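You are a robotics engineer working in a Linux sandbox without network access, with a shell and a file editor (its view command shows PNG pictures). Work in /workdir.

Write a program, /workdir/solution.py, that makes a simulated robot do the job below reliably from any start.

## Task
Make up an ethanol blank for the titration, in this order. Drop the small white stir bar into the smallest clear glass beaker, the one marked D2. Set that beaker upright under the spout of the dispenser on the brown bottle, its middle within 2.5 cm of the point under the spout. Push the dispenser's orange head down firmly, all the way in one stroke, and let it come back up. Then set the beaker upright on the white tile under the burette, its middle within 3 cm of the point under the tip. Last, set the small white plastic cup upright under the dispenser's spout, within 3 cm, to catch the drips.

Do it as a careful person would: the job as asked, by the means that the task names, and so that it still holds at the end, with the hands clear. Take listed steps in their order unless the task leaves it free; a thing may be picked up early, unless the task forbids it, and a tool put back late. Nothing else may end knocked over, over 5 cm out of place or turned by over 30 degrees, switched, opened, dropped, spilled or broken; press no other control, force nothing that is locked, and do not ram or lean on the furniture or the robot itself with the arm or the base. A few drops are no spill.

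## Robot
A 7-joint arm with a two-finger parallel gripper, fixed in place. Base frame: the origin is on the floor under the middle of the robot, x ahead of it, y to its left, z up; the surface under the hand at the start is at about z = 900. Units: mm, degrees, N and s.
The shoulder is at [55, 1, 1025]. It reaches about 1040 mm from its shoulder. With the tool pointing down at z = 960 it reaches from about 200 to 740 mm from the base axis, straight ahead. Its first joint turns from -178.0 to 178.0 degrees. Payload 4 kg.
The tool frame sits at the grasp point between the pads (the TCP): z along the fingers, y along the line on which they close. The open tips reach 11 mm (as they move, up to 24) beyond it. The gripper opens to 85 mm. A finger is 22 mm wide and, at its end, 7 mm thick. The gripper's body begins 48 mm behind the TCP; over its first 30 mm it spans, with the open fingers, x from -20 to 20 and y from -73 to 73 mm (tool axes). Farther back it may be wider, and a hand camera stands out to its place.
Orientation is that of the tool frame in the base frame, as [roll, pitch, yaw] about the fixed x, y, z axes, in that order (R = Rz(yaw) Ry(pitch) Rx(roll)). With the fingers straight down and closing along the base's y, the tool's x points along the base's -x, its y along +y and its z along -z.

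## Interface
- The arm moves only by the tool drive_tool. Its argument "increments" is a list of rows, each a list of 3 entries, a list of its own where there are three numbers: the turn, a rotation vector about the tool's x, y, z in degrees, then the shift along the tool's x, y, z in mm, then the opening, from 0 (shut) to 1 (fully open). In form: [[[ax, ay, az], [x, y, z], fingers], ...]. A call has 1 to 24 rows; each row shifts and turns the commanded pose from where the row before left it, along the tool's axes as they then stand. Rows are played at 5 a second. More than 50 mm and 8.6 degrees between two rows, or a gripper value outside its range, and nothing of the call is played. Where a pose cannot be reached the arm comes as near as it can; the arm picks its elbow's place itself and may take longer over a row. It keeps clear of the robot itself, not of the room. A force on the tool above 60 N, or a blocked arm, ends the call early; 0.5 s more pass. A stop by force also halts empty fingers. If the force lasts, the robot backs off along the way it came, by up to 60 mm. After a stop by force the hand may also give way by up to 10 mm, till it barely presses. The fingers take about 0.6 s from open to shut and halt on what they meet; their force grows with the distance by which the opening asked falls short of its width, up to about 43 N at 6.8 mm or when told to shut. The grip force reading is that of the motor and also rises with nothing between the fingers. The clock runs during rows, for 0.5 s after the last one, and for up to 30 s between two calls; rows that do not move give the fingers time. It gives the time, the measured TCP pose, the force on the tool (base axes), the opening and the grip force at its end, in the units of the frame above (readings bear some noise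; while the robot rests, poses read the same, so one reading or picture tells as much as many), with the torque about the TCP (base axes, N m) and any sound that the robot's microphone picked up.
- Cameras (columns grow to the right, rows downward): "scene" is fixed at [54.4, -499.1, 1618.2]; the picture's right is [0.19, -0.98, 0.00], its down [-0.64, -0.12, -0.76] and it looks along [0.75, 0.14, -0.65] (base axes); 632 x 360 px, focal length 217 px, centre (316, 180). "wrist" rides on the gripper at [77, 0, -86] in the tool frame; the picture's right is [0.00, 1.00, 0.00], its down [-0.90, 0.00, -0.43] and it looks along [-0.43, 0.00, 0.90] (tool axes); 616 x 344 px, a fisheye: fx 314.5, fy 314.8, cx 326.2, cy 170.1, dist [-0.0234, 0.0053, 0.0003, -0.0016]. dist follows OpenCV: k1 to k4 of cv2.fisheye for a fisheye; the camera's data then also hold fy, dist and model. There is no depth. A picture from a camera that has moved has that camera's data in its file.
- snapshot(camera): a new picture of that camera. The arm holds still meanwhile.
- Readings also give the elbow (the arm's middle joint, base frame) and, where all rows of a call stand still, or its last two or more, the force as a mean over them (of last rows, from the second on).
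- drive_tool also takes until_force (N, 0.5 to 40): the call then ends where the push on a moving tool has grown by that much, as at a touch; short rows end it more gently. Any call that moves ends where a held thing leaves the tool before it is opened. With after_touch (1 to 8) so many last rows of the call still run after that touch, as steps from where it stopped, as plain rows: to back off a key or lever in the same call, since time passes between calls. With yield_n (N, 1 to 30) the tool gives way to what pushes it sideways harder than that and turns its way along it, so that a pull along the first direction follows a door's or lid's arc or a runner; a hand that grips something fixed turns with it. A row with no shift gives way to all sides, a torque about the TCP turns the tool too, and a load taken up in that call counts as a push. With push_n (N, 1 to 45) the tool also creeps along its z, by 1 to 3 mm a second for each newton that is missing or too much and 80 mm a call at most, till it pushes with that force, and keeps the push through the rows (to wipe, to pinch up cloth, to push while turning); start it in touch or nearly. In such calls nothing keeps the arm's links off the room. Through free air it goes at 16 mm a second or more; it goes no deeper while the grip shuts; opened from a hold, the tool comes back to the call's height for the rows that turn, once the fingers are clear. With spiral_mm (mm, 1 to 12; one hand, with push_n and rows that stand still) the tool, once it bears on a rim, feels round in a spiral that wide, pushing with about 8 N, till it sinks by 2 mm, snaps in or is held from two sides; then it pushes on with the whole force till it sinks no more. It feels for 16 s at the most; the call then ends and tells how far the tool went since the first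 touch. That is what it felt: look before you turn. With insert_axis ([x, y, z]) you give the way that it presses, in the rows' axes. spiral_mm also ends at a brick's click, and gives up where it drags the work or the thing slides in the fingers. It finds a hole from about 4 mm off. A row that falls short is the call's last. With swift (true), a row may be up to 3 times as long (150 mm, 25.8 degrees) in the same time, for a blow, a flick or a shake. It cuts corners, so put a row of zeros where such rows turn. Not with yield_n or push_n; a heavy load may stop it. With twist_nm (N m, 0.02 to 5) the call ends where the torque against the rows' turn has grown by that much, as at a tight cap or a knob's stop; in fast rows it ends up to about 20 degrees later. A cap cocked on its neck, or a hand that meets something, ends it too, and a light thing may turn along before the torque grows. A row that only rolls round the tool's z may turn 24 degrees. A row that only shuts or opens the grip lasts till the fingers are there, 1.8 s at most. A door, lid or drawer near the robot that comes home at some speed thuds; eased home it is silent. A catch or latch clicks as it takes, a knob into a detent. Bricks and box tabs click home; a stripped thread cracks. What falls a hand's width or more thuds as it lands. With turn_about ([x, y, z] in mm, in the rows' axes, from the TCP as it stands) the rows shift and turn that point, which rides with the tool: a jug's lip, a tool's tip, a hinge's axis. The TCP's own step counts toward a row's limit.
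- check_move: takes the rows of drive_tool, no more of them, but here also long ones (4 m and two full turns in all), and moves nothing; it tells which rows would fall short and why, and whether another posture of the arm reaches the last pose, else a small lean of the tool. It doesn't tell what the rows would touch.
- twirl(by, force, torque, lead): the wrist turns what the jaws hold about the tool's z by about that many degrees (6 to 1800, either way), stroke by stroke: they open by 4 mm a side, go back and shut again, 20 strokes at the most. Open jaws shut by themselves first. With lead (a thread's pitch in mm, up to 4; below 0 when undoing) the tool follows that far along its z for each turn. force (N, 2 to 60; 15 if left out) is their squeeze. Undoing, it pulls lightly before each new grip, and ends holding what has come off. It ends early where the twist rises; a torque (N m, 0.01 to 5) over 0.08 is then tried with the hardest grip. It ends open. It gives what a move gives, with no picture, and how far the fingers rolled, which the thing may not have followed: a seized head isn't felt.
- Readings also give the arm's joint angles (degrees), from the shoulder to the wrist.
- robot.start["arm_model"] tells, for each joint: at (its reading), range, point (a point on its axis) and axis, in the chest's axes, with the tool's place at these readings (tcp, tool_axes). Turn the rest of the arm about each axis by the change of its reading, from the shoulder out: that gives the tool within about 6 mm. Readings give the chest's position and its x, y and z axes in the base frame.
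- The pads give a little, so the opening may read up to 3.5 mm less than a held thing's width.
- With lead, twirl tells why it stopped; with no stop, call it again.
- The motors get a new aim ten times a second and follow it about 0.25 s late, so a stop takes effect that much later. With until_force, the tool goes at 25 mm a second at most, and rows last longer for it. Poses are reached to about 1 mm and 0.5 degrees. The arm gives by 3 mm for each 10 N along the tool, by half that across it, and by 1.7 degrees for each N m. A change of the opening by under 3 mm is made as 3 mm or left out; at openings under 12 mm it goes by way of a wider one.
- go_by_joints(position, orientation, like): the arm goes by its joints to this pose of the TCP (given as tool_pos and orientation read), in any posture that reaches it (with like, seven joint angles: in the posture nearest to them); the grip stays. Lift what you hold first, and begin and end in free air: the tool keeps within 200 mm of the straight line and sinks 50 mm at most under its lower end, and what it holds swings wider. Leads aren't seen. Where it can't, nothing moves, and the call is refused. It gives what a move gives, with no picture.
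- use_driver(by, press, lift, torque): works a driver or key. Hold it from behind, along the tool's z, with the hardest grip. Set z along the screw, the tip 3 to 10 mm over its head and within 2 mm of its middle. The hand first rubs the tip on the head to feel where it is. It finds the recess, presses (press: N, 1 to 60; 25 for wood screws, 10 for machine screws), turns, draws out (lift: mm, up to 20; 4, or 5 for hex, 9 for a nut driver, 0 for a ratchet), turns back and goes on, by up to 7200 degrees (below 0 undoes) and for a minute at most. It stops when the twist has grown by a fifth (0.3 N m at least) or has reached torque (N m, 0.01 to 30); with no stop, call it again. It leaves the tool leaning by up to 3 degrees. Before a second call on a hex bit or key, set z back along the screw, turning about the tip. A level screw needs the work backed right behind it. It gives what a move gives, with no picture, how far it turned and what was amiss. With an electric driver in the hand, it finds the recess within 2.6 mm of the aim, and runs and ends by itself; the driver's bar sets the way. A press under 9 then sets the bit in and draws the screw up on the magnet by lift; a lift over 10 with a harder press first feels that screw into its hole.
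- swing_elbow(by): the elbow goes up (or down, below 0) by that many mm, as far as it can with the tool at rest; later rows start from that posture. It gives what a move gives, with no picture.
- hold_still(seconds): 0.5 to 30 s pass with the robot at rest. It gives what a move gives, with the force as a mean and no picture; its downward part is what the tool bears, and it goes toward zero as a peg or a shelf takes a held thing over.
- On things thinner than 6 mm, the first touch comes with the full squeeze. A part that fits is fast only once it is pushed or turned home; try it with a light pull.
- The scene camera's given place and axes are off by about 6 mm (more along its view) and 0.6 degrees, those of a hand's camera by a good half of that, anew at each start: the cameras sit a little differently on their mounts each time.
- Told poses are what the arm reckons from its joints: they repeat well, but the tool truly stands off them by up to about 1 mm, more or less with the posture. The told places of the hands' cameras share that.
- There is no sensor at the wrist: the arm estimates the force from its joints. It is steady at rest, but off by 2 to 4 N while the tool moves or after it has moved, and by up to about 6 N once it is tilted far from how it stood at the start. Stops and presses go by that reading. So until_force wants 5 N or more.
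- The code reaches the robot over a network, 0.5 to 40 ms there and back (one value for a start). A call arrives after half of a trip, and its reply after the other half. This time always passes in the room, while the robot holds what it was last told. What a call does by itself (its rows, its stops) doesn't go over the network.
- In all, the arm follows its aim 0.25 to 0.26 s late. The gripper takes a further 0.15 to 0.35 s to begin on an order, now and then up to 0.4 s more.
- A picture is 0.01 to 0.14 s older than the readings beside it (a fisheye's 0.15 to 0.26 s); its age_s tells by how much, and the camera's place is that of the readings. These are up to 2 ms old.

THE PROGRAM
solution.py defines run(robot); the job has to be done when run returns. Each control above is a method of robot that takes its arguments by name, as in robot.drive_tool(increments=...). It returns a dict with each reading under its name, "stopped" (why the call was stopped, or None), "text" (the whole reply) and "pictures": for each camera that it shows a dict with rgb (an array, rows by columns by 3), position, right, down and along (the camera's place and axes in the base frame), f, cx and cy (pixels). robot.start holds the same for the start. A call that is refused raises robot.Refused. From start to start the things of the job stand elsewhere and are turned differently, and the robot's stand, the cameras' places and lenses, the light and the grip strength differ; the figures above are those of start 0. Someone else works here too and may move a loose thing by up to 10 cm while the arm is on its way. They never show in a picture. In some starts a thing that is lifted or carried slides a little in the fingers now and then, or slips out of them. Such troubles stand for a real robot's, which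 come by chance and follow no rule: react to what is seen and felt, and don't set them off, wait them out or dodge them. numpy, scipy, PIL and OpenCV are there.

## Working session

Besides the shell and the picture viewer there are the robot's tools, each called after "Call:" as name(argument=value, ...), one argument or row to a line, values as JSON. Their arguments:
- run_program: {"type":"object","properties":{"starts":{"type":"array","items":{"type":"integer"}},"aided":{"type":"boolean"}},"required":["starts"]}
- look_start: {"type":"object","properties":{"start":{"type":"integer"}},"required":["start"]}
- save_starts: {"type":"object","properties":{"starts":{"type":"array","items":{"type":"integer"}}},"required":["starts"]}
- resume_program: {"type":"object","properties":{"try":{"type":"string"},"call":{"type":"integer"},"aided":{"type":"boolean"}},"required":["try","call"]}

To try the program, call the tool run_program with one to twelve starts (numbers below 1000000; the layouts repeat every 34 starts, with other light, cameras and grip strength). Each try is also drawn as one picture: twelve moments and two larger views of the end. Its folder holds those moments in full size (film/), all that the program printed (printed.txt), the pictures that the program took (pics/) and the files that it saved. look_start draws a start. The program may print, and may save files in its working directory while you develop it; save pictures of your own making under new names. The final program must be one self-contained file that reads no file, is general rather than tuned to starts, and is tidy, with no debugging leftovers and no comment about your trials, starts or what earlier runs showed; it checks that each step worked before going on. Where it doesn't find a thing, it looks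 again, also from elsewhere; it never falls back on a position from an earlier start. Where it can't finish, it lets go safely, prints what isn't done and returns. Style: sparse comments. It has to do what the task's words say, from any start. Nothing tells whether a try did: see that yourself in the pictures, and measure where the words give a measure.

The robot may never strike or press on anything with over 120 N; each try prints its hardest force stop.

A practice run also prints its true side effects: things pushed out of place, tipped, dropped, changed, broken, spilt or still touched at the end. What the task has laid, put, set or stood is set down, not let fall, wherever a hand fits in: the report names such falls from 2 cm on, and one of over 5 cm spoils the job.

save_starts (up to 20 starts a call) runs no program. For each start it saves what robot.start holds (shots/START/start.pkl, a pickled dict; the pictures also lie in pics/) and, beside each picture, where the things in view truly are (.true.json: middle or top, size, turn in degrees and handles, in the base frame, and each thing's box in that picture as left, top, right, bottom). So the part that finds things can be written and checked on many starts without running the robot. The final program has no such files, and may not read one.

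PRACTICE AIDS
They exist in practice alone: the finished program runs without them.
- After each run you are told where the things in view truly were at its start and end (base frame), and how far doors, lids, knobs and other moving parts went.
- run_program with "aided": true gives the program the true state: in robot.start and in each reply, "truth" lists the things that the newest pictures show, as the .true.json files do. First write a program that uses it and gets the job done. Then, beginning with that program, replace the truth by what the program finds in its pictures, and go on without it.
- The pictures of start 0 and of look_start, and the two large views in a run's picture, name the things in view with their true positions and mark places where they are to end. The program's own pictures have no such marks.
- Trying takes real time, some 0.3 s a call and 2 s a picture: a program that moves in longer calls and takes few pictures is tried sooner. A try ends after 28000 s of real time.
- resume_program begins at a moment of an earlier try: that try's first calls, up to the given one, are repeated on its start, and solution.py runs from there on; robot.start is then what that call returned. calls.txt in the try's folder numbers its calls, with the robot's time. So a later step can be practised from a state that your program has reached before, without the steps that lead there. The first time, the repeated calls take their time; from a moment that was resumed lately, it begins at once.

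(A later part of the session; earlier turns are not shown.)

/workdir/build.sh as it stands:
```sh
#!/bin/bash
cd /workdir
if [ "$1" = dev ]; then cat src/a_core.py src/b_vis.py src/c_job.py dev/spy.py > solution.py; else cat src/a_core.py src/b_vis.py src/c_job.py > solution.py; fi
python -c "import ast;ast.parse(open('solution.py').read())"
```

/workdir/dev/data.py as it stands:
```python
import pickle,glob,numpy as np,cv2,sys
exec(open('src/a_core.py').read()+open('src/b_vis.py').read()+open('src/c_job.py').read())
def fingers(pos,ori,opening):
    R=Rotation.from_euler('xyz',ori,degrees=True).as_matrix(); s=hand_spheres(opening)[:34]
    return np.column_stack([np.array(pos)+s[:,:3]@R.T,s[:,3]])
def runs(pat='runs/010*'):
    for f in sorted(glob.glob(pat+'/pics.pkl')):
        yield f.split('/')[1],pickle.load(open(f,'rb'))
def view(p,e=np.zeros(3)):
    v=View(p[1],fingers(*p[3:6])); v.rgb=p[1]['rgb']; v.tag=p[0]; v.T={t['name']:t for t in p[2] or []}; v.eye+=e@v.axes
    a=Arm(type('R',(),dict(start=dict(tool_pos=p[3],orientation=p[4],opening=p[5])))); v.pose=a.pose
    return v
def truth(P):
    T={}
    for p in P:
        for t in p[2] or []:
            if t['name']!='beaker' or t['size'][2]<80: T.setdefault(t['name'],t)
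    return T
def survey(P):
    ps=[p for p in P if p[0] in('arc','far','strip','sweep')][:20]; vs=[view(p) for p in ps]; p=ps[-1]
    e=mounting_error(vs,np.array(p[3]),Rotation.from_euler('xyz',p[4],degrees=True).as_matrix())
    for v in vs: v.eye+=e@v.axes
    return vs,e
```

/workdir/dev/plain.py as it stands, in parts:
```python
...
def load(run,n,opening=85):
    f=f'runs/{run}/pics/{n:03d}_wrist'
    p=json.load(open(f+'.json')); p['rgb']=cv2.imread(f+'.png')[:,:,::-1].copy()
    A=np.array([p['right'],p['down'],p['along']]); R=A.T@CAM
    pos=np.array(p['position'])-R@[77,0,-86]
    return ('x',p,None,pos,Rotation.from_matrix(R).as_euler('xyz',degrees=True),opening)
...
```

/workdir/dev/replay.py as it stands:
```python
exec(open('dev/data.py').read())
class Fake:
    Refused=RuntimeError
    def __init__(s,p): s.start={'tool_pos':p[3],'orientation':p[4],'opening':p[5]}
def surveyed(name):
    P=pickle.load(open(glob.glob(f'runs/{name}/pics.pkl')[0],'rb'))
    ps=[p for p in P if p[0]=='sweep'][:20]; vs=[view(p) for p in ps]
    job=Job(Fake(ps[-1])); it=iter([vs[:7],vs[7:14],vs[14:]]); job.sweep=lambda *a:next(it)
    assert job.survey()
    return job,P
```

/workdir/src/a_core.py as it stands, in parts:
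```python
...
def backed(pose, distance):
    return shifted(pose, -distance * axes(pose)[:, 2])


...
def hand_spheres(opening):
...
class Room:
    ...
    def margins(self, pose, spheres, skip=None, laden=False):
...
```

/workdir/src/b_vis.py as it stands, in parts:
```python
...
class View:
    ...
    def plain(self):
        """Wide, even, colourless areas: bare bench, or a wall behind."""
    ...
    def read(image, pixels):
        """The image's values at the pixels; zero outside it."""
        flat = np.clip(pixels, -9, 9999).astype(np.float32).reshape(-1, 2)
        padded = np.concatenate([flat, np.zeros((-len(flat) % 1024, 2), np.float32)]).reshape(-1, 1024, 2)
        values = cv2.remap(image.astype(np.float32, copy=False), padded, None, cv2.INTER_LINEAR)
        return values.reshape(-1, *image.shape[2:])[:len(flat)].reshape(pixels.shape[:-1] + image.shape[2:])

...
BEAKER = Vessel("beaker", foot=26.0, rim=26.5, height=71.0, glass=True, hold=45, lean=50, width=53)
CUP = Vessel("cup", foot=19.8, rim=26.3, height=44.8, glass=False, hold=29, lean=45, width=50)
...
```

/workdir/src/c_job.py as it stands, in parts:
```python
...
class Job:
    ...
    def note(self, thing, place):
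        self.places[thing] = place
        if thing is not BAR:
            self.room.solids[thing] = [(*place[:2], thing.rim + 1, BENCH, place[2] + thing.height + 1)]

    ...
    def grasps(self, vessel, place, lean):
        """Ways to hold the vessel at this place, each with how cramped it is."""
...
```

View /workdir/dev/m.png

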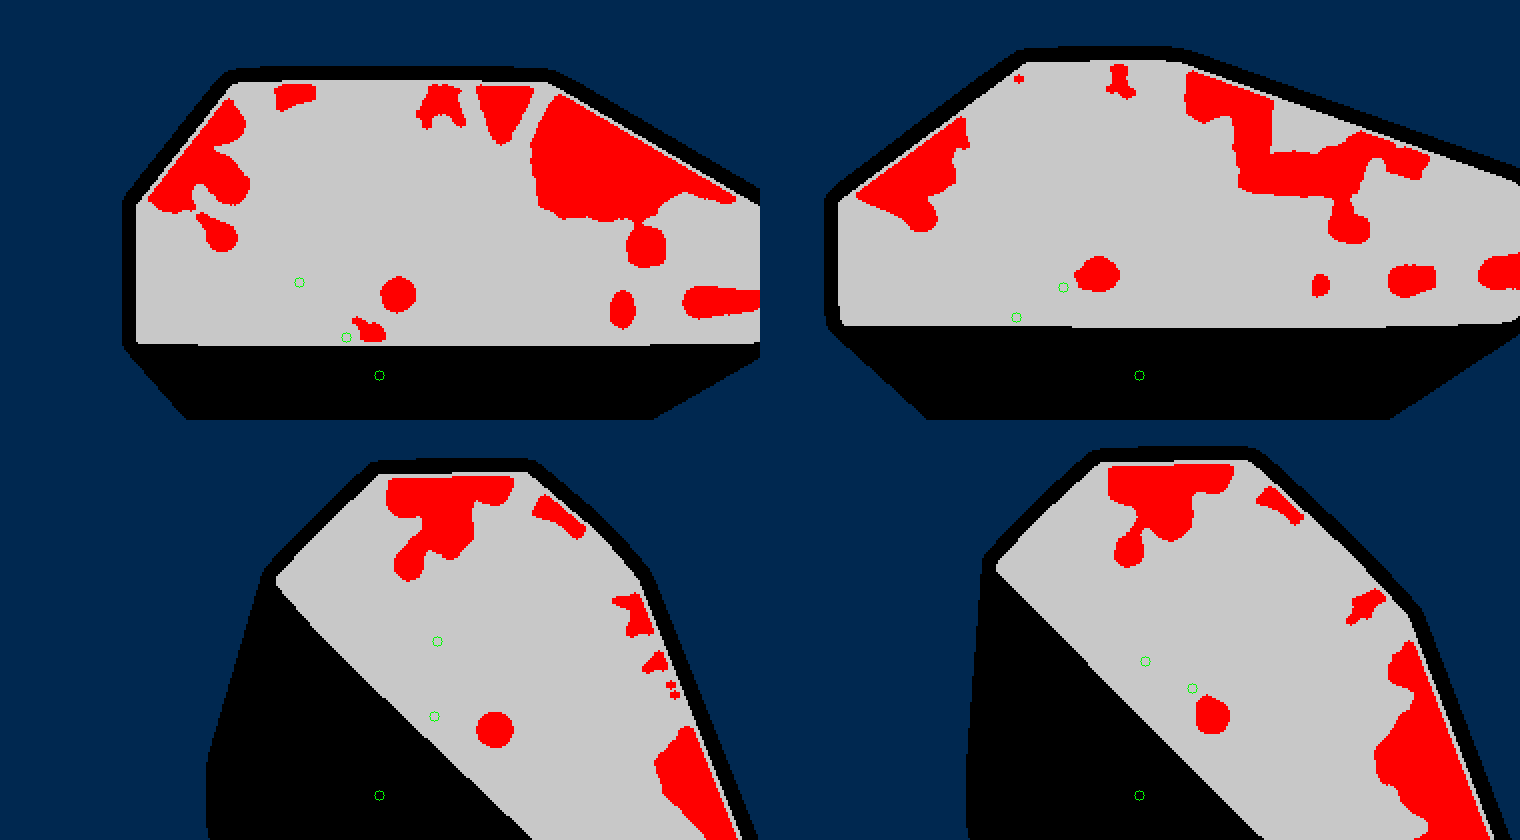

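```bash
cd /workdir && ./build.sh dev
```

```text
(no output)
```

Call:
run_program(
  starts=[521,517,555,551,574,585],
  aided=true,
)

```text
start 521: the program ran to its end; ended at 353 s after 275 calls; force stops 0; side effects: none; picture: runs/038_start521/film.png
truly, at the start (base frame, mm): stir bar middle [197.0, 256.0, 905.0], turned 88.0 degrees; beaker middle [293.0, 200.0, 936.0], turned 58.0 degrees; dispenser filling spot top [495.0, 170.0, 900.0], turned -90.0 degrees; dispenser piston middle [630.0, 170.0, 1207.0], slid to -0.0 (shut 0.0, open 25.0); burette tile top [520.0, -120.0, 912.0], turned -90.0 degrees; sample cup middle [155.0, 84.0, 923.0], turned -81.0 degrees; burette stopcock middle [493.0, -120.0, 1137.0], turned to -0.0 degrees (shut 0.0, open 90.0); conical flask middle [260.0, -50.0, 970.0], turned -90.0 degrees; bottle-top dispenser middle [594.0, 170.0, 1030.0], turned -90.0 degrees; spray bottle middle [710.0, -310.0, 1035.0], turned -180.0 degrees
truly, at the end (base frame, mm): beaker middle [519.0, -116.0, 948.0], turned 40.0 degrees; dispenser filling spot top [495.0, 170.0, 900.0], turned -90.0 degrees; dispenser piston middle [630.0, 170.0, 1207.0], slid to -0.0 (shut 0.0, open 25.0); burette tile top [520.0, -120.0, 912.0], turned -90.0 degrees; sample cup middle [495.0, 171.0, 923.0], turned 48.0 degrees; burette stopcock middle [493.0, -120.0, 1137.0], turned to -0.0 degrees (shut 0.0, open 90.0); conical flask middle [250.0, -76.0, 970.0], turned -85.0 degrees; bottle-top dispenser middle [594.0, 170.0, 1030.0], turned -90.0 degrees
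truly, parts that move: dispenser piston slides from 0 (shut) to 25 (open) mm: -0 at the start, -0 to 25 on the way, -0 at the end; burette stopcock turns from 0 (shut) to 90 (open) degrees: -0 at the start, -0 to -0 on the way, -0 at the end; spray bottle trigger turns from 0 (shut) to 20 (open) degrees: -0 at the start, -0 to -0 on the way, -0 at the end; titration top drawer slides from 0 (shut) to 380 (open) mm: 0 at the start, 0 to 0 on the way, 0 at the end
Done. | pics 66 calls 275 wall 358

start 517: the program ran to its end; ended at 322 s after 261 calls; force stops 0; side effects: none; picture: runs/038_start517/film.png
truly, at the start (base frame, mm): stir bar middle [197.0, 473.0, 905.0], turned 1.0 degrees; beaker middle [209.0, 306.0, 936.0], turned 142.0 degrees; dispenser filling spot top [545.0, 320.0, 900.0], turned -90.0 degrees; dispenser piston middle [680.0, 320.0, 1207.0], slid to -0.0 (shut 0.0, open 25.0); burette tile top [570.0, 30.0, 912.0], turned -90.0 degrees; sample cup middle [280.0, 189.0, 923.0], turned 164.0 degrees; burette stopcock middle [543.0, 30.0, 1137.0], turned to -0.0 degrees (shut 0.0, open 90.0); conical flask middle [310.0, 100.0, 970.0], turned -90.0 degrees; spoon spatula middle [310.0, -300.0, 903.0], turned 170.0 degrees; bottle-top dispenser middle [644.0, 320.0, 1030.0], turned -90.0 degrees
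truly, at the end (base frame, mm): stir bar middle [574.0, 22.0, 921.0], turned -147.0 degrees; beaker middle [571.0, 28.0, 948.0], turned 10.0 degrees; dispenser filling spot top [545.0, 320.0, 900.0], turned -90.0 degrees; dispenser piston middle [680.0, 320.0, 1207.0], slid to -0.0 (shut 0.0, open 25.0); burette tile top [570.0, 30.0, 912.0], turned -90.0 degrees; sample cup middle [546.0, 319.0, 923.0], turned -175.0 degrees; burette stopcock middle [543.0, 30.0, 1137.0], turned to -0.0 degrees (shut 0.0, open 90.0); conical flask middle [310.0, 100.0, 970.0], turned -90.0 degrees; spoon spatula middle [310.0, -300.0, 903.0], turned 170.0 degrees
truly, parts that move: dispenser piston slides from 0 (shut) to 25 (open) mm: -0 at the start, -0 to 25 on the way, -0 at the end; burette stopcock turns from 0 (shut) to 90 (open) degrees: -0 at the start, -0 to -0 on the way, -0 at the end; ultrasonic bath time dial turns from 0 (shut) to 90 (open) degrees: 0 at the start, 0 to 0 on the way, 0 at the end; ultrasonic bath start button slides from 0 (shut) to 3 (open) mm: -0 at the start, -0 to -0 on the way, -0 at the end; spray bottle trigger turns from 0 (shut) to 20 (open) degrees: -0 at the start, -0 to -0 on the way, -0 at the end; titration top drawer slides from 0 (shut) to 380 (open) mm: 0 at the start, 0 to 0 on the way, 0 at the end; titration second drawer slides from 0 (shut) to 380 (open) mm: 0 at the start, 0 to 0 on the way, 0 at the end
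Done. | pics 68 calls 261 wall 312

start 555: the program ran to its end; ended at 332 s after 254 calls; force stops 0; side effects: none; picture: runs/038_start555/film.png
truly, at the start (base frame, mm): stir bar middle [197.0, 256.0, 905.0], turned 88.0 degrees; beaker middle [293.0, 200.0, 936.0], turned 58.0 degrees; dispenser filling spot top [495.0, 170.0, 900.0], turned -90.0 degrees; dispenser piston middle [630.0, 170.0, 1207.0], slid to -0.0 (shut 0.0, open 25.0); burette tile top [520.0, -120.0, 912.0], turned -90.0 degrees; sample cup middle [155.0, 84.0, 923.0], turned -81.0 degrees; burette stopcock middle [493.0, -120.0, 1137.0], turned to -0.0 degrees (shut 0.0, open 90.0); conical flask middle [260.0, -50.0, 970.0], turned -90.0 degrees; bottle-top dispenser middle [594.0, 170.0, 1030.0], turned -90.0 degrees; spray bottle middle [710.0, -310.0, 1035.0], turned -180.0 degrees
truly, at the end (base frame, mm): stir bar middle [524.0, -128.0, 921.0], turned 39.0 degrees; beaker middle [519.0, -121.0, 948.0], turned 28.0 degrees; dispenser filling spot top [495.0, 170.0, 900.0], turned -90.0 degrees; dispenser piston middle [630.0, 170.0, 1207.0], slid to -0.0 (shut 0.0, open 25.0); burette tile top [520.0, -120.0, 912.0], turned -90.0 degrees; sample cup middle [495.0, 168.0, 923.0], turned 18.0 degrees; burette stopcock middle [493.0, -120.0, 1137.0], turned to -0.0 degrees (shut 0.0, open 90.0); conical flask middle [260.0, -50.0, 970.0], turned -90.0 degrees; bottle-top dispenser middle [594.0, 170.0, 1030.0], turned -90.0 degrees
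truly, parts that move: dispenser piston slides from 0 (shut) to 25 (open) mm: -0 at the start, -0 to 25 on the way, -0 at the end; burette stopcock turns from 0 (shut) to 90 (open) degrees: -0 at the start, -0 to -0 on the way, -0 at the end; spray bottle trigger turns from 0 (shut) to 20 (open) degrees: -0 at the start, -0 to -0 on the way, -0 at the end; titration second drawer slides from 0 (shut) to 380 (open) mm: 0 at the start, 0 to 0 on the way, 0 at the end
Done. | pics 64 calls 254 wall 343

start 551: the program ran to its end; ended at 289 s after 232 calls; force stops 0; side effects: none; picture: runs/038_start551/film.png
truly, at the start (base frame, mm): stir bar middle [197.0, 473.0, 905.0], turned 1.0 degrees; beaker middle [209.0, 306.0, 936.0], turned 142.0 degrees; dispenser filling spot top [545.0, 320.0, 900.0], turned -90.0 degrees; dispenser piston middle [680.0, 320.0, 1207.0], slid to -0.0 (shut 0.0, open 25.0); burette tile top [570.0, 30.0, 912.0], turned -90.0 degrees; sample cup middle [280.0, 189.0, 923.0], turned 164.0 degrees; burette stopcock middle [543.0, 30.0, 1137.0], turned to -0.0 degrees (shut 0.0, open 90.0); conical flask middle [310.0, 100.0, 970.0], turned -90.0 degrees; spoon spatula middle [310.0, -300.0, 903.0], turned 170.0 degrees; bottle-top dispenser middle [644.0, 320.0, 1030.0], turned -90.0 degrees
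truly, at the end (base frame, mm): stir bar middle [575.0, 24.0, 921.0], turned -132.0 degrees; beaker middle [569.0, 31.0, 948.0], turned 1.0 degrees; dispenser filling spot top [545.0, 320.0, 900.0], turned -90.0 degrees; dispenser piston middle [680.0, 320.0, 1207.0], slid to -0.0 (shut 0.0, open 25.0); burette tile top [570.0, 30.0, 912.0], turned -90.0 degrees; sample cup middle [543.0, 317.0, 923.0], turned -156.0 degrees; burette stopcock middle [543.0, 30.0, 1137.0], turned to -0.0 degrees (shut 0.0, open 90.0); conical flask middle [310.0, 100.0, 970.0], turned -90.0 degrees; spoon spatula middle [310.0, -300.0, 903.0], turned 170.0 degrees
truly, parts that move: dispenser piston slides from 0 (shut) to 25 (open) mm: -0 at the start, -0 to 25 on the way, -0 at the end; burette stopcock turns from 0 (shut) to 90 (open) degrees: -0 at the start, -0 to -0 on the way, -0 at the end; ultrasonic bath time dial turns from 0 (shut) to 90 (open) degrees: 0 at the start, 0 to 0 on the way, 0 at the end; ultrasonic bath start button slides from 0 (shut) to 3 (open) mm: -0 at the start, -0 to -0 on the way, -0 at the end; spray bottle trigger turns from 0 (shut) to 20 (open) degrees: -0 at the start, -0 to -0 on the way, -0 at the end; titration top drawer slides from 0 (shut) to 380 (open) mm: 0 at the start, 0 to 0 on the way, 0 at the end; titration second drawer slides from 0 (shut) to 380 (open) mm: 0 at the start, 0 to 0 on the way, 0 at the end
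Done. | pics 61 calls 232 wall 294

start 574: the program ran to its end; ended at 367 s after 299 calls; force stops 0; side effects: none; picture: runs/038_start574/film.png
truly, at the start (base frame, mm): stir bar middle [226.0, 483.0, 905.0], turned 101.0 degrees; beaker middle [260.0, 322.0, 936.0], turned 4.0 degrees; dispenser filling spot top [495.0, 220.0, 900.0], turned -90.0 degrees; dispenser piston middle [630.0, 220.0, 1207.0], slid to -0.0 (shut 0.0, open 25.0); burette tile top [520.0, -70.0, 912.0], turned -90.0 degrees; sample cup middle [171.0, 301.0, 923.0], turned 150.0 degrees; burette stopcock middle [493.0, -70.0, 1137.0], turned to -0.0 degrees (shut 0.0, open 90.0); conical flask middle [260.0, 0.0, 970.0], turned -90.0 degrees; bottle-top dispenser middle [594.0, 220.0, 1030.0], turned -90.0 degrees; bottle cap middle [530.0, 420.0, 1021.0], turned -90.0 degrees; measuring cylinder middle [400.0, 440.0, 1000.0], turned -90.0 degrees
truly, at the end (base frame, mm): stir bar middle [517.0, -76.0, 921.0], turned -36.0 degrees; beaker middle [521.0, -69.0, 948.0], turned -68.0 degrees; dispenser filling spot top [495.0, 220.0, 900.0], turned -90.0 degrees; dispenser piston middle [630.0, 220.0, 1207.0], slid to -0.0 (shut 0.0, open 25.0); burette tile top [520.0, -70.0, 912.0], turned -90.0 degrees; sample cup middle [497.0, 220.0, 923.0], turned 156.0 degrees; burette stopcock middle [493.0, -70.0, 1137.0], turned to -0.0 degrees (shut 0.0, open 90.0); conical flask middle [260.0, 0.0, 970.0], turned -90.0 degrees; bottle-top dispenser middle [594.0, 220.0, 1030.0], turned -90.0 degrees
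truly, parts that move: dispenser piston slides from 0 (shut) to 25 (open) mm: -0 at the start, -0 to 25 on the way, -0 at the end; burette stopcock turns from 0 (shut) to 90 (open) degrees: -0 at the start, -0 to -0 on the way, -0 at the end; ultrasonic bath time dial turns from 0 (shut) to 90 (open) degrees: 0 at the start, 0 to 0 on the way, 0 at the end; spray bottle trigger turns from 0 (shut) to 20 (open) degrees: -0 at the start, -0 to -0 on the way, -0 at the end; titration top drawer slides from 0 (shut) to 380 (open) mm: 0 at the start, 0 to 0 on the way, 0 at the end; titration second drawer slides from 0 (shut) to 380 (open) mm: 0 at the start, 0 to 0 on the way, 0 at the end
Done. | pics 77 calls 299 wall 386

start 585: the program ran to its end; ended at 292 s after 231 calls; force stops 0; side effects: none; picture: runs/038_start585/film.png
truly, at the start (base frame, mm): stir bar middle [197.0, 473.0, 905.0], turned 1.0 degrees; beaker middle [209.0, 306.0, 936.0], turned 142.0 degrees; dispenser filling spot top [545.0, 320.0, 900.0], turned -90.0 degrees; dispenser piston middle [680.0, 320.0, 1207.0], slid to -0.0 (shut 0.0, open 25.0); burette tile top [570.0, 30.0, 912.0], turned -90.0 degrees; sample cup middle [280.0, 189.0, 923.0], turned 164.0 degrees; burette stopcock middle [543.0, 30.0, 1137.0], turned to -0.0 degrees (shut 0.0, open 90.0); conical flask middle [310.0, 100.0, 970.0], turned -90.0 degrees; spoon spatula middle [310.0, -300.0, 903.0], turned 170.0 degrees; bottle-top dispenser middle [644.0, 320.0, 1030.0], turned -90.0 degrees
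truly, at the end (base frame, mm): stir bar middle [578.0, 20.0, 921.0], turned -144.0 degrees; beaker middle [572.0, 29.0, 948.0], turned 2.0 degrees; dispenser filling spot top [545.0, 320.0, 900.0], turned -90.0 degrees; dispenser piston middle [680.0, 320.0, 1207.0], slid to -0.0 (shut 0.0, open 25.0); burette tile top [570.0, 30.0, 912.0], turned -90.0 degrees; sample cup middle [548.0, 319.0, 923.0], turned -175.0 degrees; burette stopcock middle [543.0, 30.0, 1137.0], turned to -0.0 degrees (shut 0.0, open 90.0); conical flask middle [310.0, 100.0, 970.0], turned -90.0 degrees; spoon spatula middle [310.0, -300.0, 903.0], turned 170.0 degrees
truly, parts that move: dispenser piston slides from 0 (shut) to 25 (open) mm: -0 at the start, -0 to 25 on the way, -0 at the end; burette stopcock turns from 0 (shut) to 90 (open) degrees: -0 at the start, -0 to -0 on the way, -0 at the end; ultrasonic bath time dial turns from 0 (shut) to 90 (open) degrees: 0 at the start, 0 to 0 on the way, 0 at the end; ultrasonic bath start button slides from 0 (shut) to 3 (open) mm: -0 at the start, -0 to -0 on the way, -0 at the end; spray bottle trigger turns from 0 (shut) to 20 (open) degrees: -0 at the start, -0 to -0 on the way, -0 at the end; titration top drawer slides from 0 (shut) to 380 (open) mm: 0 at the start, 0 to 0 on the way, 0 at the end; titration second drawer slides from 0 (shut) to 380 (open) mm: 0 at the start, 0 to 0 on the way, 0 at the end
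Done. | pics 61 calls 231 wall 296
```

```bash
cd /workdir && python dev/sum.py 038 | cut -c1-220 | head -60
```

```text
038_start517 Done. | pics 67 q1 -30 96 q3 -38 75 sw 4
038_start521 Done. | pics 65 q1 -32 175 q3 -64 134 sw 8
      #159 short:'row 3 (row 3: joint 1 at its end (1 is at the shoulder); short by 
      #161 short:'row 2 (row 2: joint 1 at its end (1 is at the shoulder); short by 
      #162 travel False
      #168 unfold
      p51 not stayed
038_start551 Done. | pics 60 q1 -32 78 q3 -41 40 sw 2
038_start555 Done. | pics 63 q1 -31 96 q3 -74 49 sw 2
      p50 not stayed
038_start574 Done. | pics 76 q1 -31 102 q3 -42 58 sw 2
      #103 set_aside beaker
      #218 set_aside cup
038_start585 Done. | pics 60 q1 -31 100 q3 -30 59 sw 1
```

```bash
cd /workdir && grep -n "conical flask" runs/038_start521/log.txt | cut -c1-160; awk '/#14[6-9] |#15[0-9] |#16[0-9] |#17[0-5] /{p=1} /#177 /{p=0} p' runs/038_start521/log.txt | cut -c1-200 | head -70
```

```text
4:     ~ conical flask [260.0, -50.0, 970.0] tilt 0 yaw -90.0 rel [-110.    1. -159.]
397:     ~ conical flask [250.0, -76.0, 970.0] tilt 0 yaw -85.0 rel [ 77. -80.  39.]
  #146 drive_tool t=181.5 [621.3, 167.6, 1220.4] open 0.0 21.1 F [0.3, -1.9, 31.2] q [-15, 8, -37, 86, 12, 40, -10]  
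     ~ stir bar [501.0, 170.0, 909.0] tilt 84 yaw 79.0 rel [-120.    2. -311.]
  #147 drive_tool t=184.0 [627.1, 167.6, 1283.4] open 0.0 23.3 F [-1.8, 0.4, 1.1] q [-14, 12, -40, 69, 14, 57, -9]  
     ~ stir bar [501.0, 170.0, 909.0] tilt 85 yaw 79.0 rel [-126.    2. -374.]
  #148 drive_tool t=185.5 [627.1, 167.6, 1283.0] open 84.8 0.0 F [-1.7, 0.4, 1.4] q [-14, 12, -40, 69, 14, 57, -9]  [('mean force', [-1.75, 0.55, 1.31])]
> head_is_up
  #149 drive_tool t=187.9 [517.7, 197.0, 1246.0] open 84.8 0.0 F [-2.9, 2.4, 0.5] q [10, 5, -49, 103, 77, 69, -100]  
< < travel = True [0.0s]
  pic 38 dispense/head_is_up
< head_is_up = True [0.1s]
move beaker [520.0, -119.0, 912.0] 12
> find beaker
  #152 drive_tool t=191.6 [428.7, 144.9, 1032.4] open 84.8 0.1 F [-0.4, -0.9, 0.9] q [67, -11, 39, 127, 21, 28, -21]  
< < travel = True [0.4s]
  pic 39 move/find
< < search beaker = ((0.13, [496.0, 170.5, 900.0, 0.0]), (-0.12, [502.1, 172.7, 900.0, 0.0])) [0.0s]
< find = [496.0, 170.5, 900.0, 0.0] [0.5s]
> transfer beaker [520.0, -119.0, 912.0] 50
< < plan_move = ([493.8, 171.3, 946.9, 318.5, 50.0], arr) [0.4s]
  #155 drive_tool t=193.9 [428.4, 145.0, 1033.4] open 84.8 0.0 F [-0.7, -0.5, 0.3] q [67, -11, 39, 127, 21, 29, -21]  [('mean force', [-0.73, -0.55, 0.25])]
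  #156 drive_tool t=196.4 [379.4, 156.9, 1015.5] open 84.8 0.1 F [-1.0, -0.3, 1.4] q [135, -19, 97, 108, 18, 66, 29]  
  #157 drive_tool t=198.3 [388.8, 177.0, 1002.0] open 84.8 0.1 F [-1.2, 0.3, 1.7] q [173, -30, 107, 103, 44, 86, 41]  
  #158 swing_elbow t=199.2 [388.2, 176.9, 1002.2] open 84.8 0.1 F [-1.7, 1.8, 1.7] q [174, -27, 111, 103, 42, 84, 43]  [('out of reach, approached as far as the arm can', 'row 1')]
  #159 drive_tool t=200.3 [398.8, 182.4, 1001.8] open 84.8 0.0 F [-2.4, 1.3, 0.9] q [175, -40, 94, 106, 59, 98, 36]  [('out of reach, approached as far as the arm can', 'row 3 (row 3: joint 1 at its e
  #160 swing_elbow t=201.2 [398.8, 182.4, 1001.9] open 84.8 0.1 F [-2.6, 1.0, 0.9] q [175, -40, 94, 106, 58, 98, 36]  [('out of reach, approached as far as the arm can', 'row 1')]
  #161 drive_tool t=202.1 [401.1, 182.4, 1002.3] open 84.8 0.0 F [-2.4, 2.1, 1.1] q [175, -40, 94, 107, 59, 98, 36]  [('out of reach, approached as far as the arm can', 'row 2 (row 2: joint 1 at its e
  #162 swing_elbow t=202.9 [401.2, 182.7, 1002.2] open 84.8 0.0 F [-2.1, 1.5, 0.3] q [175, -39, 94, 107, 59, 97, 36]  [('out of reach, approached as far as the arm can', 'row 1')]
< < travel = False [0.4s]
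> find beaker
  #163 drive_tool t=205.6 [364.5, 87.0, 1107.8] open 84.8 0.1 F [-1.8, 1.4, 1.1] q [143, -25, 92, 90, 28, 103, 15]  
  #164 swing_elbow t=207.1 [364.0, 87.0, 1107.7] open 84.8 0.1 F [-1.8, -0.2, 0.3] q [148, -14, 112, 90, 20, 97, 29]  [('out of reach, approached as far as the arm can', 'row 1')]
  #165 drive_tool t=209.4 [339.5, 0.5, 1200.5] open 84.8 0.0 F [-1.1, -0.2, -0.9] q [119, 9, 134, 83, -7, 103, 14]  
< < < travel = True [0.3s]
  #166 drive_tool t=210.1 [340.2, -0.3, 1199.3] open 84.8 0.0 F [-1.0, 0.5, -0.2] q [119, 9, 134, 83, -6, 103, 14]  
  #167 swing_elbow t=210.9 [340.2, -0.2, 1199.4] open 84.8 0.0 F [-0.7, 0.5, -0.1] q [119, 9, 134, 83, -6, 103, 14]  [('out of reach, approached as far as the arm can', 'row 1')]
  #168 go_by_joints t=217.6 [339.7, 0.0, 1199.9] open 84.8 0.0 F [-2.5, -1.2, 0.0] q [0, -4, 1, 82, 0, 102, 0]  
  #169 drive_tool t=219.9 [429.1, 143.7, 1033.6] open 84.8 0.1 F [-1.4, -0.5, 0.2] q [10, -7, -10, 126, -4, 27, 5]  
< < travel = True [0.4s]
  pic 40 move/find
< < search beaker = ((0.12, [497.5, 172.0, 900.0, 0.0]), (-0.12, [502.8, 172.2, 900.0, 0.0])) [0.0s]
< find = [497.5, 172.0, 900.0, 0.0] [0.5s]
> transfer beaker [520.0, -119.0, 912.0] 50
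< < plan_move = ([495.5, 173.1, 946.9, 308.3, 50.0], arr) [0.4s]
  #172 drive_tool t=222.2 [428.9, 144.0, 1033.8] open 84.8 0.1 F [-1.1, -0.6, 0.5] q [10, -7, -10, 126, -4, 27, 5]  [('mean force', [-1.13, -0.38, 0.39])]
  #173 drive_tool t=224.5 [383.2, 161.7, 1028.1] open 84.8 0.1 F [-0.9, -0.9, 0.7] q [17, 4, -4, 107, -8, 63, 49]  
  #174 drive_tool t=226.4 [389.8, 183.5, 1009.3] open 84.8 0.1 F [-1.8, 0.6, 1.7] q [36, 17, -9, 97, 21, 76, 57]  
  #175 drive_tool t=228.3 [439.3, 206.2, 1000.8] open 84.8 0.0 F [-2.9, 1.9, 2.9] q [52, 21, -12, 114, 61, 68, 50]  
< < travel = True [0.4s]
  pic 41 move/transfer
< < < search beaker = ((0.04, [497.3, 171.2, 900.0, 0.0]), (-0.08, [505.5, 168.2, 900.0, 0.0]), (-0.11, [534.1, 213.2, 900.0, 0.0]), (-0.11, [526.5, 214.5, 900.0, 0.0])) [0.0s]
< < stayed beaker = [497.3, 171.2, 900.0, 0.0] [0.0s]
  #178 drive_tool t=231.9 [496.0, 172.2, 946.2] open 84.8 0.2 F [-2.7, 2.7, 2.3] q [46, 27, -8, 118, 71, 57, 44]  
  #179 drive_tool t=233.2 [496.0, 172.4, 946.5] open 54.1 24.5 F [-2.5, 2.6, 3.0] q [46, 27, -8, 118, 71, 57, 44]  [('mean force', [-2.48, 2.63, 2.38])]
     ~ stir bar [501.0, 171.0, 909.0] tilt 79 yaw 79.0 rel [  5.  -1. -38.]
     ~ beaker [496.0, 173.0, 936.0] tilt 0 yaw 70.0 rel [  0.   1. -10.]
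> > carry arr
  #180 drive_tool t=234.8 [495.6, 173.1, 984.2] open 54.1 30.4 F [-1.6, 0.3, 0.5] q [45, 22, -9, 115, 67, 60, 51]  
     ~ stir bar [501.0, 172.0, 946.0] tilt 74 yaw 79.0 rel [  5.  -1. -38.]
     ~ beaker [495.0, 174.0, 973.0] tilt 1 yaw 70.0 rel [ -1.   1. -11.]
     ~ beaker [495.0, 174.0, 973.0] tilt 0 yaw 70.0 rel [ -0.   1. -11.]
  pic 42 transfer/carry/slid
< < < < pose_in_hand beaker = (6, 0) [0.0s]
< < < slid = None [0.1s]
  #183 drive_tool t=237.5 [469.2, 124.2, 983.8] open 54.1 30.1 F [-2.3, 1.2, 0.6] q [43, 16, -8, 126, 72, 55, 49]  
     ~ stir bar [468.0, 124.0, 946.0] tilt 7 yaw 82.0 rel [ -1.  -0. -38.]
     ~ beaker [469.0, 125.0, 973.0] tilt 0 yaw 72.0 rel [ -0.   1. -11.]
  pic 43 transfer/carry/slid
< < < < pose_in_hand beaker = (0, 0) [0.0s]
< < < slid = None [0.1s]
  #186 drive_tool t=240.2 [468.8, 64.4, 983.9] open 54.1 30.0 F [-2.4, 0.7, 0.2] q [37, 13, -5, 131, 76, 51, 47]  
```

```bash
cd /workdir && sed -n 352,412p runs/038_start521/log.txt | cut -c1-190; sed -n 1,30p dev/pm.py
```

```text
< find = [521.0, -116.4, 912.0, 0.0] [0.5s]
move cup [495.7, 170.1, 900.0] 12
> find cup
  #209 drive_tool t=267.6 [313.2, 95.1, 1105.3] open 85.1 0.0 F [-0.5, 0.6, 0.9] q [-30, -14, -64, 106, 15, 79, -89]  
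  #210 drive_tool t=270.1 [126.2, 118.7, 1106.8] open 85.1 0.1 F [-0.7, 0.1, 0.5] q [9, -30, -41, 111, 0, 94, -94]  
  #211 swing_elbow t=272.3 [126.3, 118.3, 1106.8] open 85.1 0.1 F [-1.1, 1.1, 1.4] q [51, -19, -24, 111, 8, 96, -122]  [('out of reach, approached as far as the arm can', 'row 1')]
< < travel = True [0.4s]
  pic 50 move/find
< < search cup = ((0.10, [157.2, 84.0, 900.0, 0.0]), (-0.12, [163.3, 83.2, 900.0, 0.0]), (-0.12, [103.5, 36.7, 900.0, 0.0]), (-0.12, [111.3, 184.5, 900.0, 0.0])) [0.0s]
< find = [157.2, 84.0, 900.0, 0.0] [0.5s]
> transfer cup [495.7, 170.1, 900.0] 45
< < plan_move = ([156.5, 86.0, 931.1, 248.3, 45.0], arr) [1.5s]
  #214 drive_tool t=275.6 [126.3, 118.4, 1106.9] open 85.1 0.1 F [-1.3, 1.3, 1.3] q [51, -19, -24, 111, 8, 96, -122]  [('mean force', [-1.11, 1.23, 1.48])]
  #215 drive_tool t=278.1 [145.9, 162.7, 1058.7] open 85.1 0.1 F [-1.3, -0.8, 0.0] q [65, -16, 4, 118, 0, 80, -54]  
  #216 drive_tool t=280.2 [141.8, 150.0, 1026.9] open 85.1 0.0 F [-3.2, -0.4, 1.7] q [71, 3, 10, 114, 0, 89, 1]  
  #217 drive_tool t=282.1 [134.7, 142.6, 991.2] open 85.1 0.1 F [-3.2, 1.8, 2.1] q [88, 17, -2, 117, 15, 90, 13]  
     ~ sample cup [172.0, 4.0, 923.0] tilt 0 yaw -80.0 rel [  37. -139.  -68.]
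< < travel = True [0.4s]
  pic 51 move/transfer
< < < search cup = ((0.12, [171.7, 8.0, 900.0, 0.0]), (-0.00, [172.7, 3.7, 900.0, 0.0]), (-0.12, [73.5, 104.2, 900.0, 0.0]), (-0.12, [170.4, 17.3, 900.0, 0.0])) [0.0s]
< < stayed cup = None [0.0s]
> find cup
  #220 drive_tool t=285.8 [143.4, 157.6, 1028.2] open 85.1 0.1 F [-3.3, 0.1, 0.2] q [70, 2, 12, 113, -2, 89, -3]  
  #221 drive_tool t=287.9 [145.8, 166.9, 1057.3] open 85.1 0.1 F [-2.3, -1.2, 1.0] q [65, -17, 3, 118, 0, 79, -63]  
  #222 drive_tool t=289.8 [128.0, 118.4, 1107.1] open 85.1 0.1 F [-2.3, 1.4, 1.8] q [53, -18, -23, 111, 9, 96, -124]  
< < travel = True [0.4s]
  pic 52 move/find
< < search cup = ((0.18, [172.0, 4.5, 900.0, 0.0]), (-0.03, [173.7, 12.8, 900.0, 0.0]), (-0.07, [168.4, 4.8, 900.0, 0.0]), (-0.12, [103.9, 37.0, 900.0, 0.0])) [0.0s]
  #225 drive_tool t=292.7 [167.9, 94.7, 1088.2] open 85.1 0.0 F [-2.3, 1.7, 0.3] q [41, -1, -27, 110, 13, 103, -157]  
< < travel = True [0.0s]
  pic 53 move/find
< < search cup = ((0.22, [171.2, 5.2, 900.0, 0.0]), (-0.03, [171.3, 12.7, 900.0, 0.0]), (-0.12, [165.2, 8.0, 900.0, 0.0]), (-0.12, [254.2, -41.0, 900.0, 0.0])) [0.0s]
< find = [171.2, 5.2, 900.0, 0.0] [0.7s]
> transfer cup [495.7, 170.1, 900.0] 45
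< < plan_move = ([173.2, 6.0, 931.1, 197.0, 45.0], arr) [1.2s]
  #228 drive_tool t=295.9 [167.7, 94.9, 1088.3] open 85.1 0.1 F [-2.3, 1.2, 0.4] q [42, -1, -27, 110, 13, 103, -156]  [('mean force', [-2.43, 1.46, 0.32])]
  #229 drive_tool t=298.7 [189.0, 213.5, 1079.4] open 85.1 0.1 F [-1.1, 0.6, 1.4] q [47, -8, -21, 108, 9, 80, -94]  
  #230 drive_tool t=300.8 [201.3, 314.3, 1048.5] open 85.1 0.1 F [-2.4, 2.0, 1.6] q [51, 13, -13, 93, -3, 83, -32]  
  #231 drive_tool t=302.9 [209.6, 259.4, 1014.8] open 85.1 0.0 F [-2.3, 1.2, 1.2] q [47, 24, -17, 91, 3, 95, -8]  
  #232 drive_tool t=305.0 [229.3, 26.4, 992.1] open 85.1 0.0 F [-2.3, 1.6, 0.6] q [16, 21, 0, 110, 4, 94, 4]  
< < travel = True [0.4s]
  pic 54 move/transfer
< < < search cup = ((0.07, [174.4, 5.2, 900.0, 0.0]), (-0.12, [181.2, 4.0, 900.0, 0.0]), (-0.12, [173.6, 15.7, 900.0, 0.0]), (-0.12, [167.6, 1.7, 900.0, 0.0])) [0.0s]
< < stayed cup = [174.4, 5.2, 900.0, 0.0] [0.0s]
  #235 drive_tool t=308.5 [173.2, 4.5, 931.4] open 85.1 0.0 F [-2.8, 1.1, 1.0] q [14, 22, 1, 125, 4, 78, 4]  
     ~ conical flask [250.0, -76.0, 970.0] tilt 0 yaw -85.0 rel [ 77. -80.  39.]
  #236 drive_tool t=309.8 [173.2, 4.4, 931.5] open 50.4 29.5 F [-2.7, 1.0, 1.0] q [14, 22, 1, 125, 4, 78, 4]  [('mean force', [-2.39, 0.86, 1.56])]
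     ~ sample cup [172.0, 4.0, 923.0] tilt 1 yaw -81.0 rel [-1. -0. -8.]
> > carry arr
  #237 drive_tool t=311.1 [172.8, 6.4, 955.4] open 50.9 29.0 F [-3.6, 1.1, -0.2] q [14, 19, 0, 123, 4, 83, 4]  
     ~ sample cup [171.0, 7.0, 947.0] tilt 1 yaw -81.0 rel [-2.  1. -8.]
  pic 55 transfer/carry/slid
< < < < pose_in_hand cup = (0, 0) [0.1s]
< < < slid = None [0.1s]
  #240 drive_tool t=313.8 [215.6, 27.7, 956.2] open 50.9 28.9 F [-5.0, 0.6, 1.4] q [23, 22, -6, 117, 10, 85, 6]  
     ~ sample cup [214.0, 28.0, 948.0] tilt 1 yaw -60.0 rel [-2.  0. -8.]
     ~ sample cup [214.0, 27.0, 948.0] tilt 1 yaw -60.0 rel [-2. -0. -8.]
  pic 56 transfer/carry/slid
< < < < pose_in_hand cup = (0, 0) [0.0s]
< < < slid = None [0.1s]
  #243 drive_tool t=316.5 [263.8, 52.9, 956.4] open 50.9 29.0 F [-4.0, 0.7, 0.4] q [30, 26, -12, 112, 19, 87, 11]  
import sys,pickle,cv2,numpy as np,glob
def sheet(items,out='dev/m.png',cols=4,scale=0.75):
    ims=[]
    for tag,im in items:
        im=cv2.resize(im[:,:,::-1],(int(616*scale),int(344*scale)),interpolation=cv2.INTER_AREA if scale<1 else cv2.INTER_CUBIC).copy()
        cv2.putText(im,tag,(5,15),0,0.5,(0,0,255),1); ims.append(im)
    while len(ims)%cols: ims.append(np.zeros_like(ims[0]))
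    cv2.imwrite(out,np.vstack([np.hstack(ims[i:i+cols]) for i in range(0,len(ims),cols)]))
if __name__=='__main__':
    P=pickle.load(open(glob.glob(f'runs/{sys.argv[1]}*/pics.pkl')[0],'rb'))
    sel=eval(sys.argv[2]) if len(sys.argv)>2 else range(len(P))
    sheet([(f'{i} {P[i][0]}',P[i][1]['rgb']) for i in sel if i<len(P)],cols=int(sys.argv[3]) if len(sys.argv)>3 else 4,scale=float(sys.argv[4]) if len(sys.argv)>4 else 0.75)
```

```bash
cd /workdir && python - <<'E'
exec(open('dev/replay.py').read())
job,P=surveyed('038_start521')
g=job.room.ground
i0,j0=((np.array([130,-120])-g.CORNER)/5).astype(int)
for i in range(i0+36,i0-1,-2): print(int(g.cells[i,0,0]),' '.join('%3d'%min(h,999) if h else '  .' for h in g.heights[i,j0+44:j0-1:-2]))
print('   ',' '.join('%3d'%y for y in g.cells[0,j0+44:j0-1:-2,1]))
pl=np.array([171.2,5.2,900,0]); job.note(CUP,pl); job.note(BEAKER,np.array([521,-116,912,0.]))
for lean in (45,30,15,0):
    o=sorted(job.grasps(CUP,pl,lean),key=first)[:4]
    for c,p in o[:3]:
        sw=[*np.linspace(p,backed(p,85),7)]
        print(lean,round(c),p[3].round(),job.room.margins(np.array(sw),hand_spheres(85),CUP).min(0).round().astype(int).tolist())
print(list(job.room.solids))
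ps=[p for p in P if p[0]=='sweep'][:7]
ims=[]
for p in ps[2:6]:
    v=view(p); m=v.plain(); im=v.rgb[:,:,::-1].copy(); im[m]=(im[m]*[0.6,1,0.6]).astype(np.uint8); ims.append(im[150:,120:500])
cv2.imwrite('dev/m.png',cv2.resize(np.vstack([np.hstack(ims[:2]),np.hstack(ims[2:])]),None,fx=1.5,fy=1.5))
E
```

```text
310   .   .   .   .   .   .   .   .   .   .   .   .   .   .   .   .   .   .   .   .   .   .   .
300   .   .   .   .   .   .   .   .   .   .   .   .   .  20  70 100  80   .   .   .   .   .   .
290   .   .   .   .   .   .   .   .   .   .   .   .  40  70 130 140 140  70  40   .   .   .   .
280   .   .   .   .   .   .   .   .   .   .   .   .  60 100 170 180 170 120  80   .   .   .   .
270   .   .   .   .   .   .   .   .   .   .   .  40  70 150 300 300 300 130  80  40   .   .   .
260   .   .   .   .   .   .   .   .   .   .   .  40 120 300 300 300 300 150  80  40   .   .   .
250   .   .   .   .   .   .   .   .   .   .   .  40 300 300 300 300 300 140  70  30   .   .   .
240   .   .   .   .   .   .   .   .   .   .   .   . 300 300 300 300 300  90  60   .   .   .   .
230   .   .   .   .   .   .   .   .   .   .   .   . 300 300 300 300  70  50   .   .   .   .   .
220   .   .   .   .   .   .   .   .   .   .   .   .   .   . 300  50  30   .   .   .   .   .   .
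210   .   .   .   .   .   .   .   .   .   .   .   .   .   .   .   .   .   .   .   .   .   .   .
200   .   .   .   .  10  10  10   .   .   .   .   .   .   .   .   .   .   .   .   .   .   .   .
190   .   .   .   .  10 300 300   .   .   .   .   .   .   .   .   .   .   .   .   .   .   .   .
180   .   .   .   .   . 300 300 300 300 300 300   .   .   .   .   .   .   .   .   .   .   .   .
170   .   .   .   .   .   . 300 300 300 300 300 300   .   .   .   .   .   .   .   .   .   .   .
160   .   .   .   .   .   . 300 300 300 300 300 300   .   .   .   .   .   .   .   .   .   .   .
150   .   .   .   .   .   . 300 300 300 300 300 300   .   .   .   .   .   .   .   .   .   .   .
140   .   .   .   .   .   .   .   .   .   .   .   .   .   .   .   .   .   .   .   .   .   .   .
130   .   .   .   .   .   .   .   .   .   .   .   .   .   .   .   .   .   .   .   .   .   .   .
    100  90  80  70  60  50  40  30  20  10   0 -10 -20 -30 -40 -50 -60 -70 -80 -90 -100 -110 -120
45 68 197.0 [117, 314, 76, 181, 252, 252, 289, 413, 42, 213, 115, 46, 138, 184, -9]
45 82 187.0 [120, 311, 75, 182, 255, 256, 292, 421, 50, 226, 122, 69, 93, 156, -13]
45 90 207.0 [113, 319, 78, 180, 248, 249, 284, 399, 33, 197, 123, 44, 179, 216, -15]
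30 85 187.0 [85, 348, 95, 162, 256, 255, 227, 357, 50, 142, 210, 154, 119, 201, -14]
30 105 197.0 [82, 350, 96, 162, 252, 250, 225, 351, 41, 137, 205, 144, 149, 215, -20]
30 117 108.0 [44, 389, 103, 153, 235, 227, 177, 250, 1, 111, 350, 298, 185, 235, -14]
15 119 187.0 [47, 386, 113, 143, 256, 253, 152, 282, 25, 97, 275, 215, 178, 234, -23]
15 125 197.0 [46, 387, 113, 143, 254, 245, 150, 279, 24, 102, 273, 210, 191, 245, -25]
15 135 207.0 [43, 389, 114, 142, 251, 238, 147, 273, 24, 106, 275, 209, 207, 255, -28]
0 211 137.0 [9, 423, 126, 127, 258, 194, 71, 201, 9, 104, 347, 287, 233, 252, -45]
0 218 227.0 [9, 423, 126, 127, 258, 187, 71, 201, 7, 104, 332, 263, 257, 273, -45]
0 222 217.0 [9, 423, 126, 127, 258, 202, 71, 201, 6, 104, 325, 258, 255, 277, -45]
['bottle', 'spout', 'burette', <__main__.Vessel object at 0x7f2e8343fcb0>, <__main__.Vessel object at 0x7f2e8349a990>]
```

View /workdir/dev/m.png

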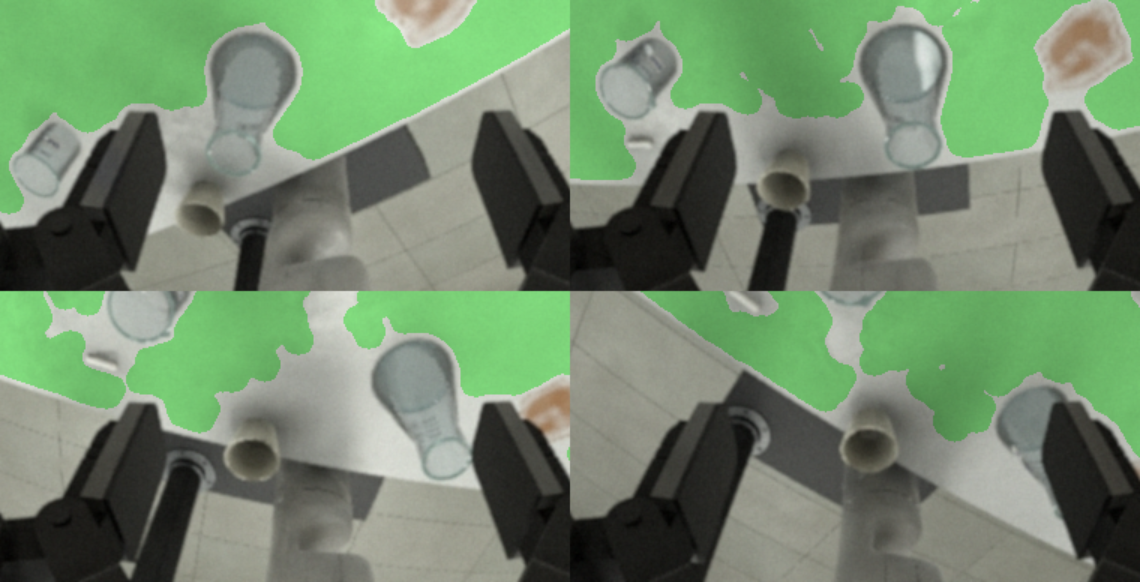

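```bash
cd /workdir && python - <<'E'
exec(open('dev/replay.py').read())
P=pickle.load(open('runs/038_start521/pics.pkl','rb'))
ps=[p for p in P if p[0]=='sweep'][:7]
ims=[]
for p in ps[2:6]:
    v=view(p); im=v.rgb[:,:,::-1].copy()
    im[np.linalg.norm(v.edges[1.2],axis=2)>0.45]=(255,0,0)
    im[v.slope>max(4.5*v.noise,0.014)]=(0,0,255)
    im[(np.abs(v.teal)>0.09)|(np.abs(v.yellow)>0.09)]=(0,255,255)
    im[v.light<-0.6]=(255,0,255)
    print(v.noise)
    ims.append(im[150:,120:500])
cv2.imwrite('dev/m.png',cv2.resize(np.vstack([np.hstack(ims[:2]),np.hstack(ims[2:])]),None,fx=1.5,fy=1.5))
E
```

```text
0.0038884812965989113
0.0041455370374023914
0.003985716495662928
0.004319420550018549
```

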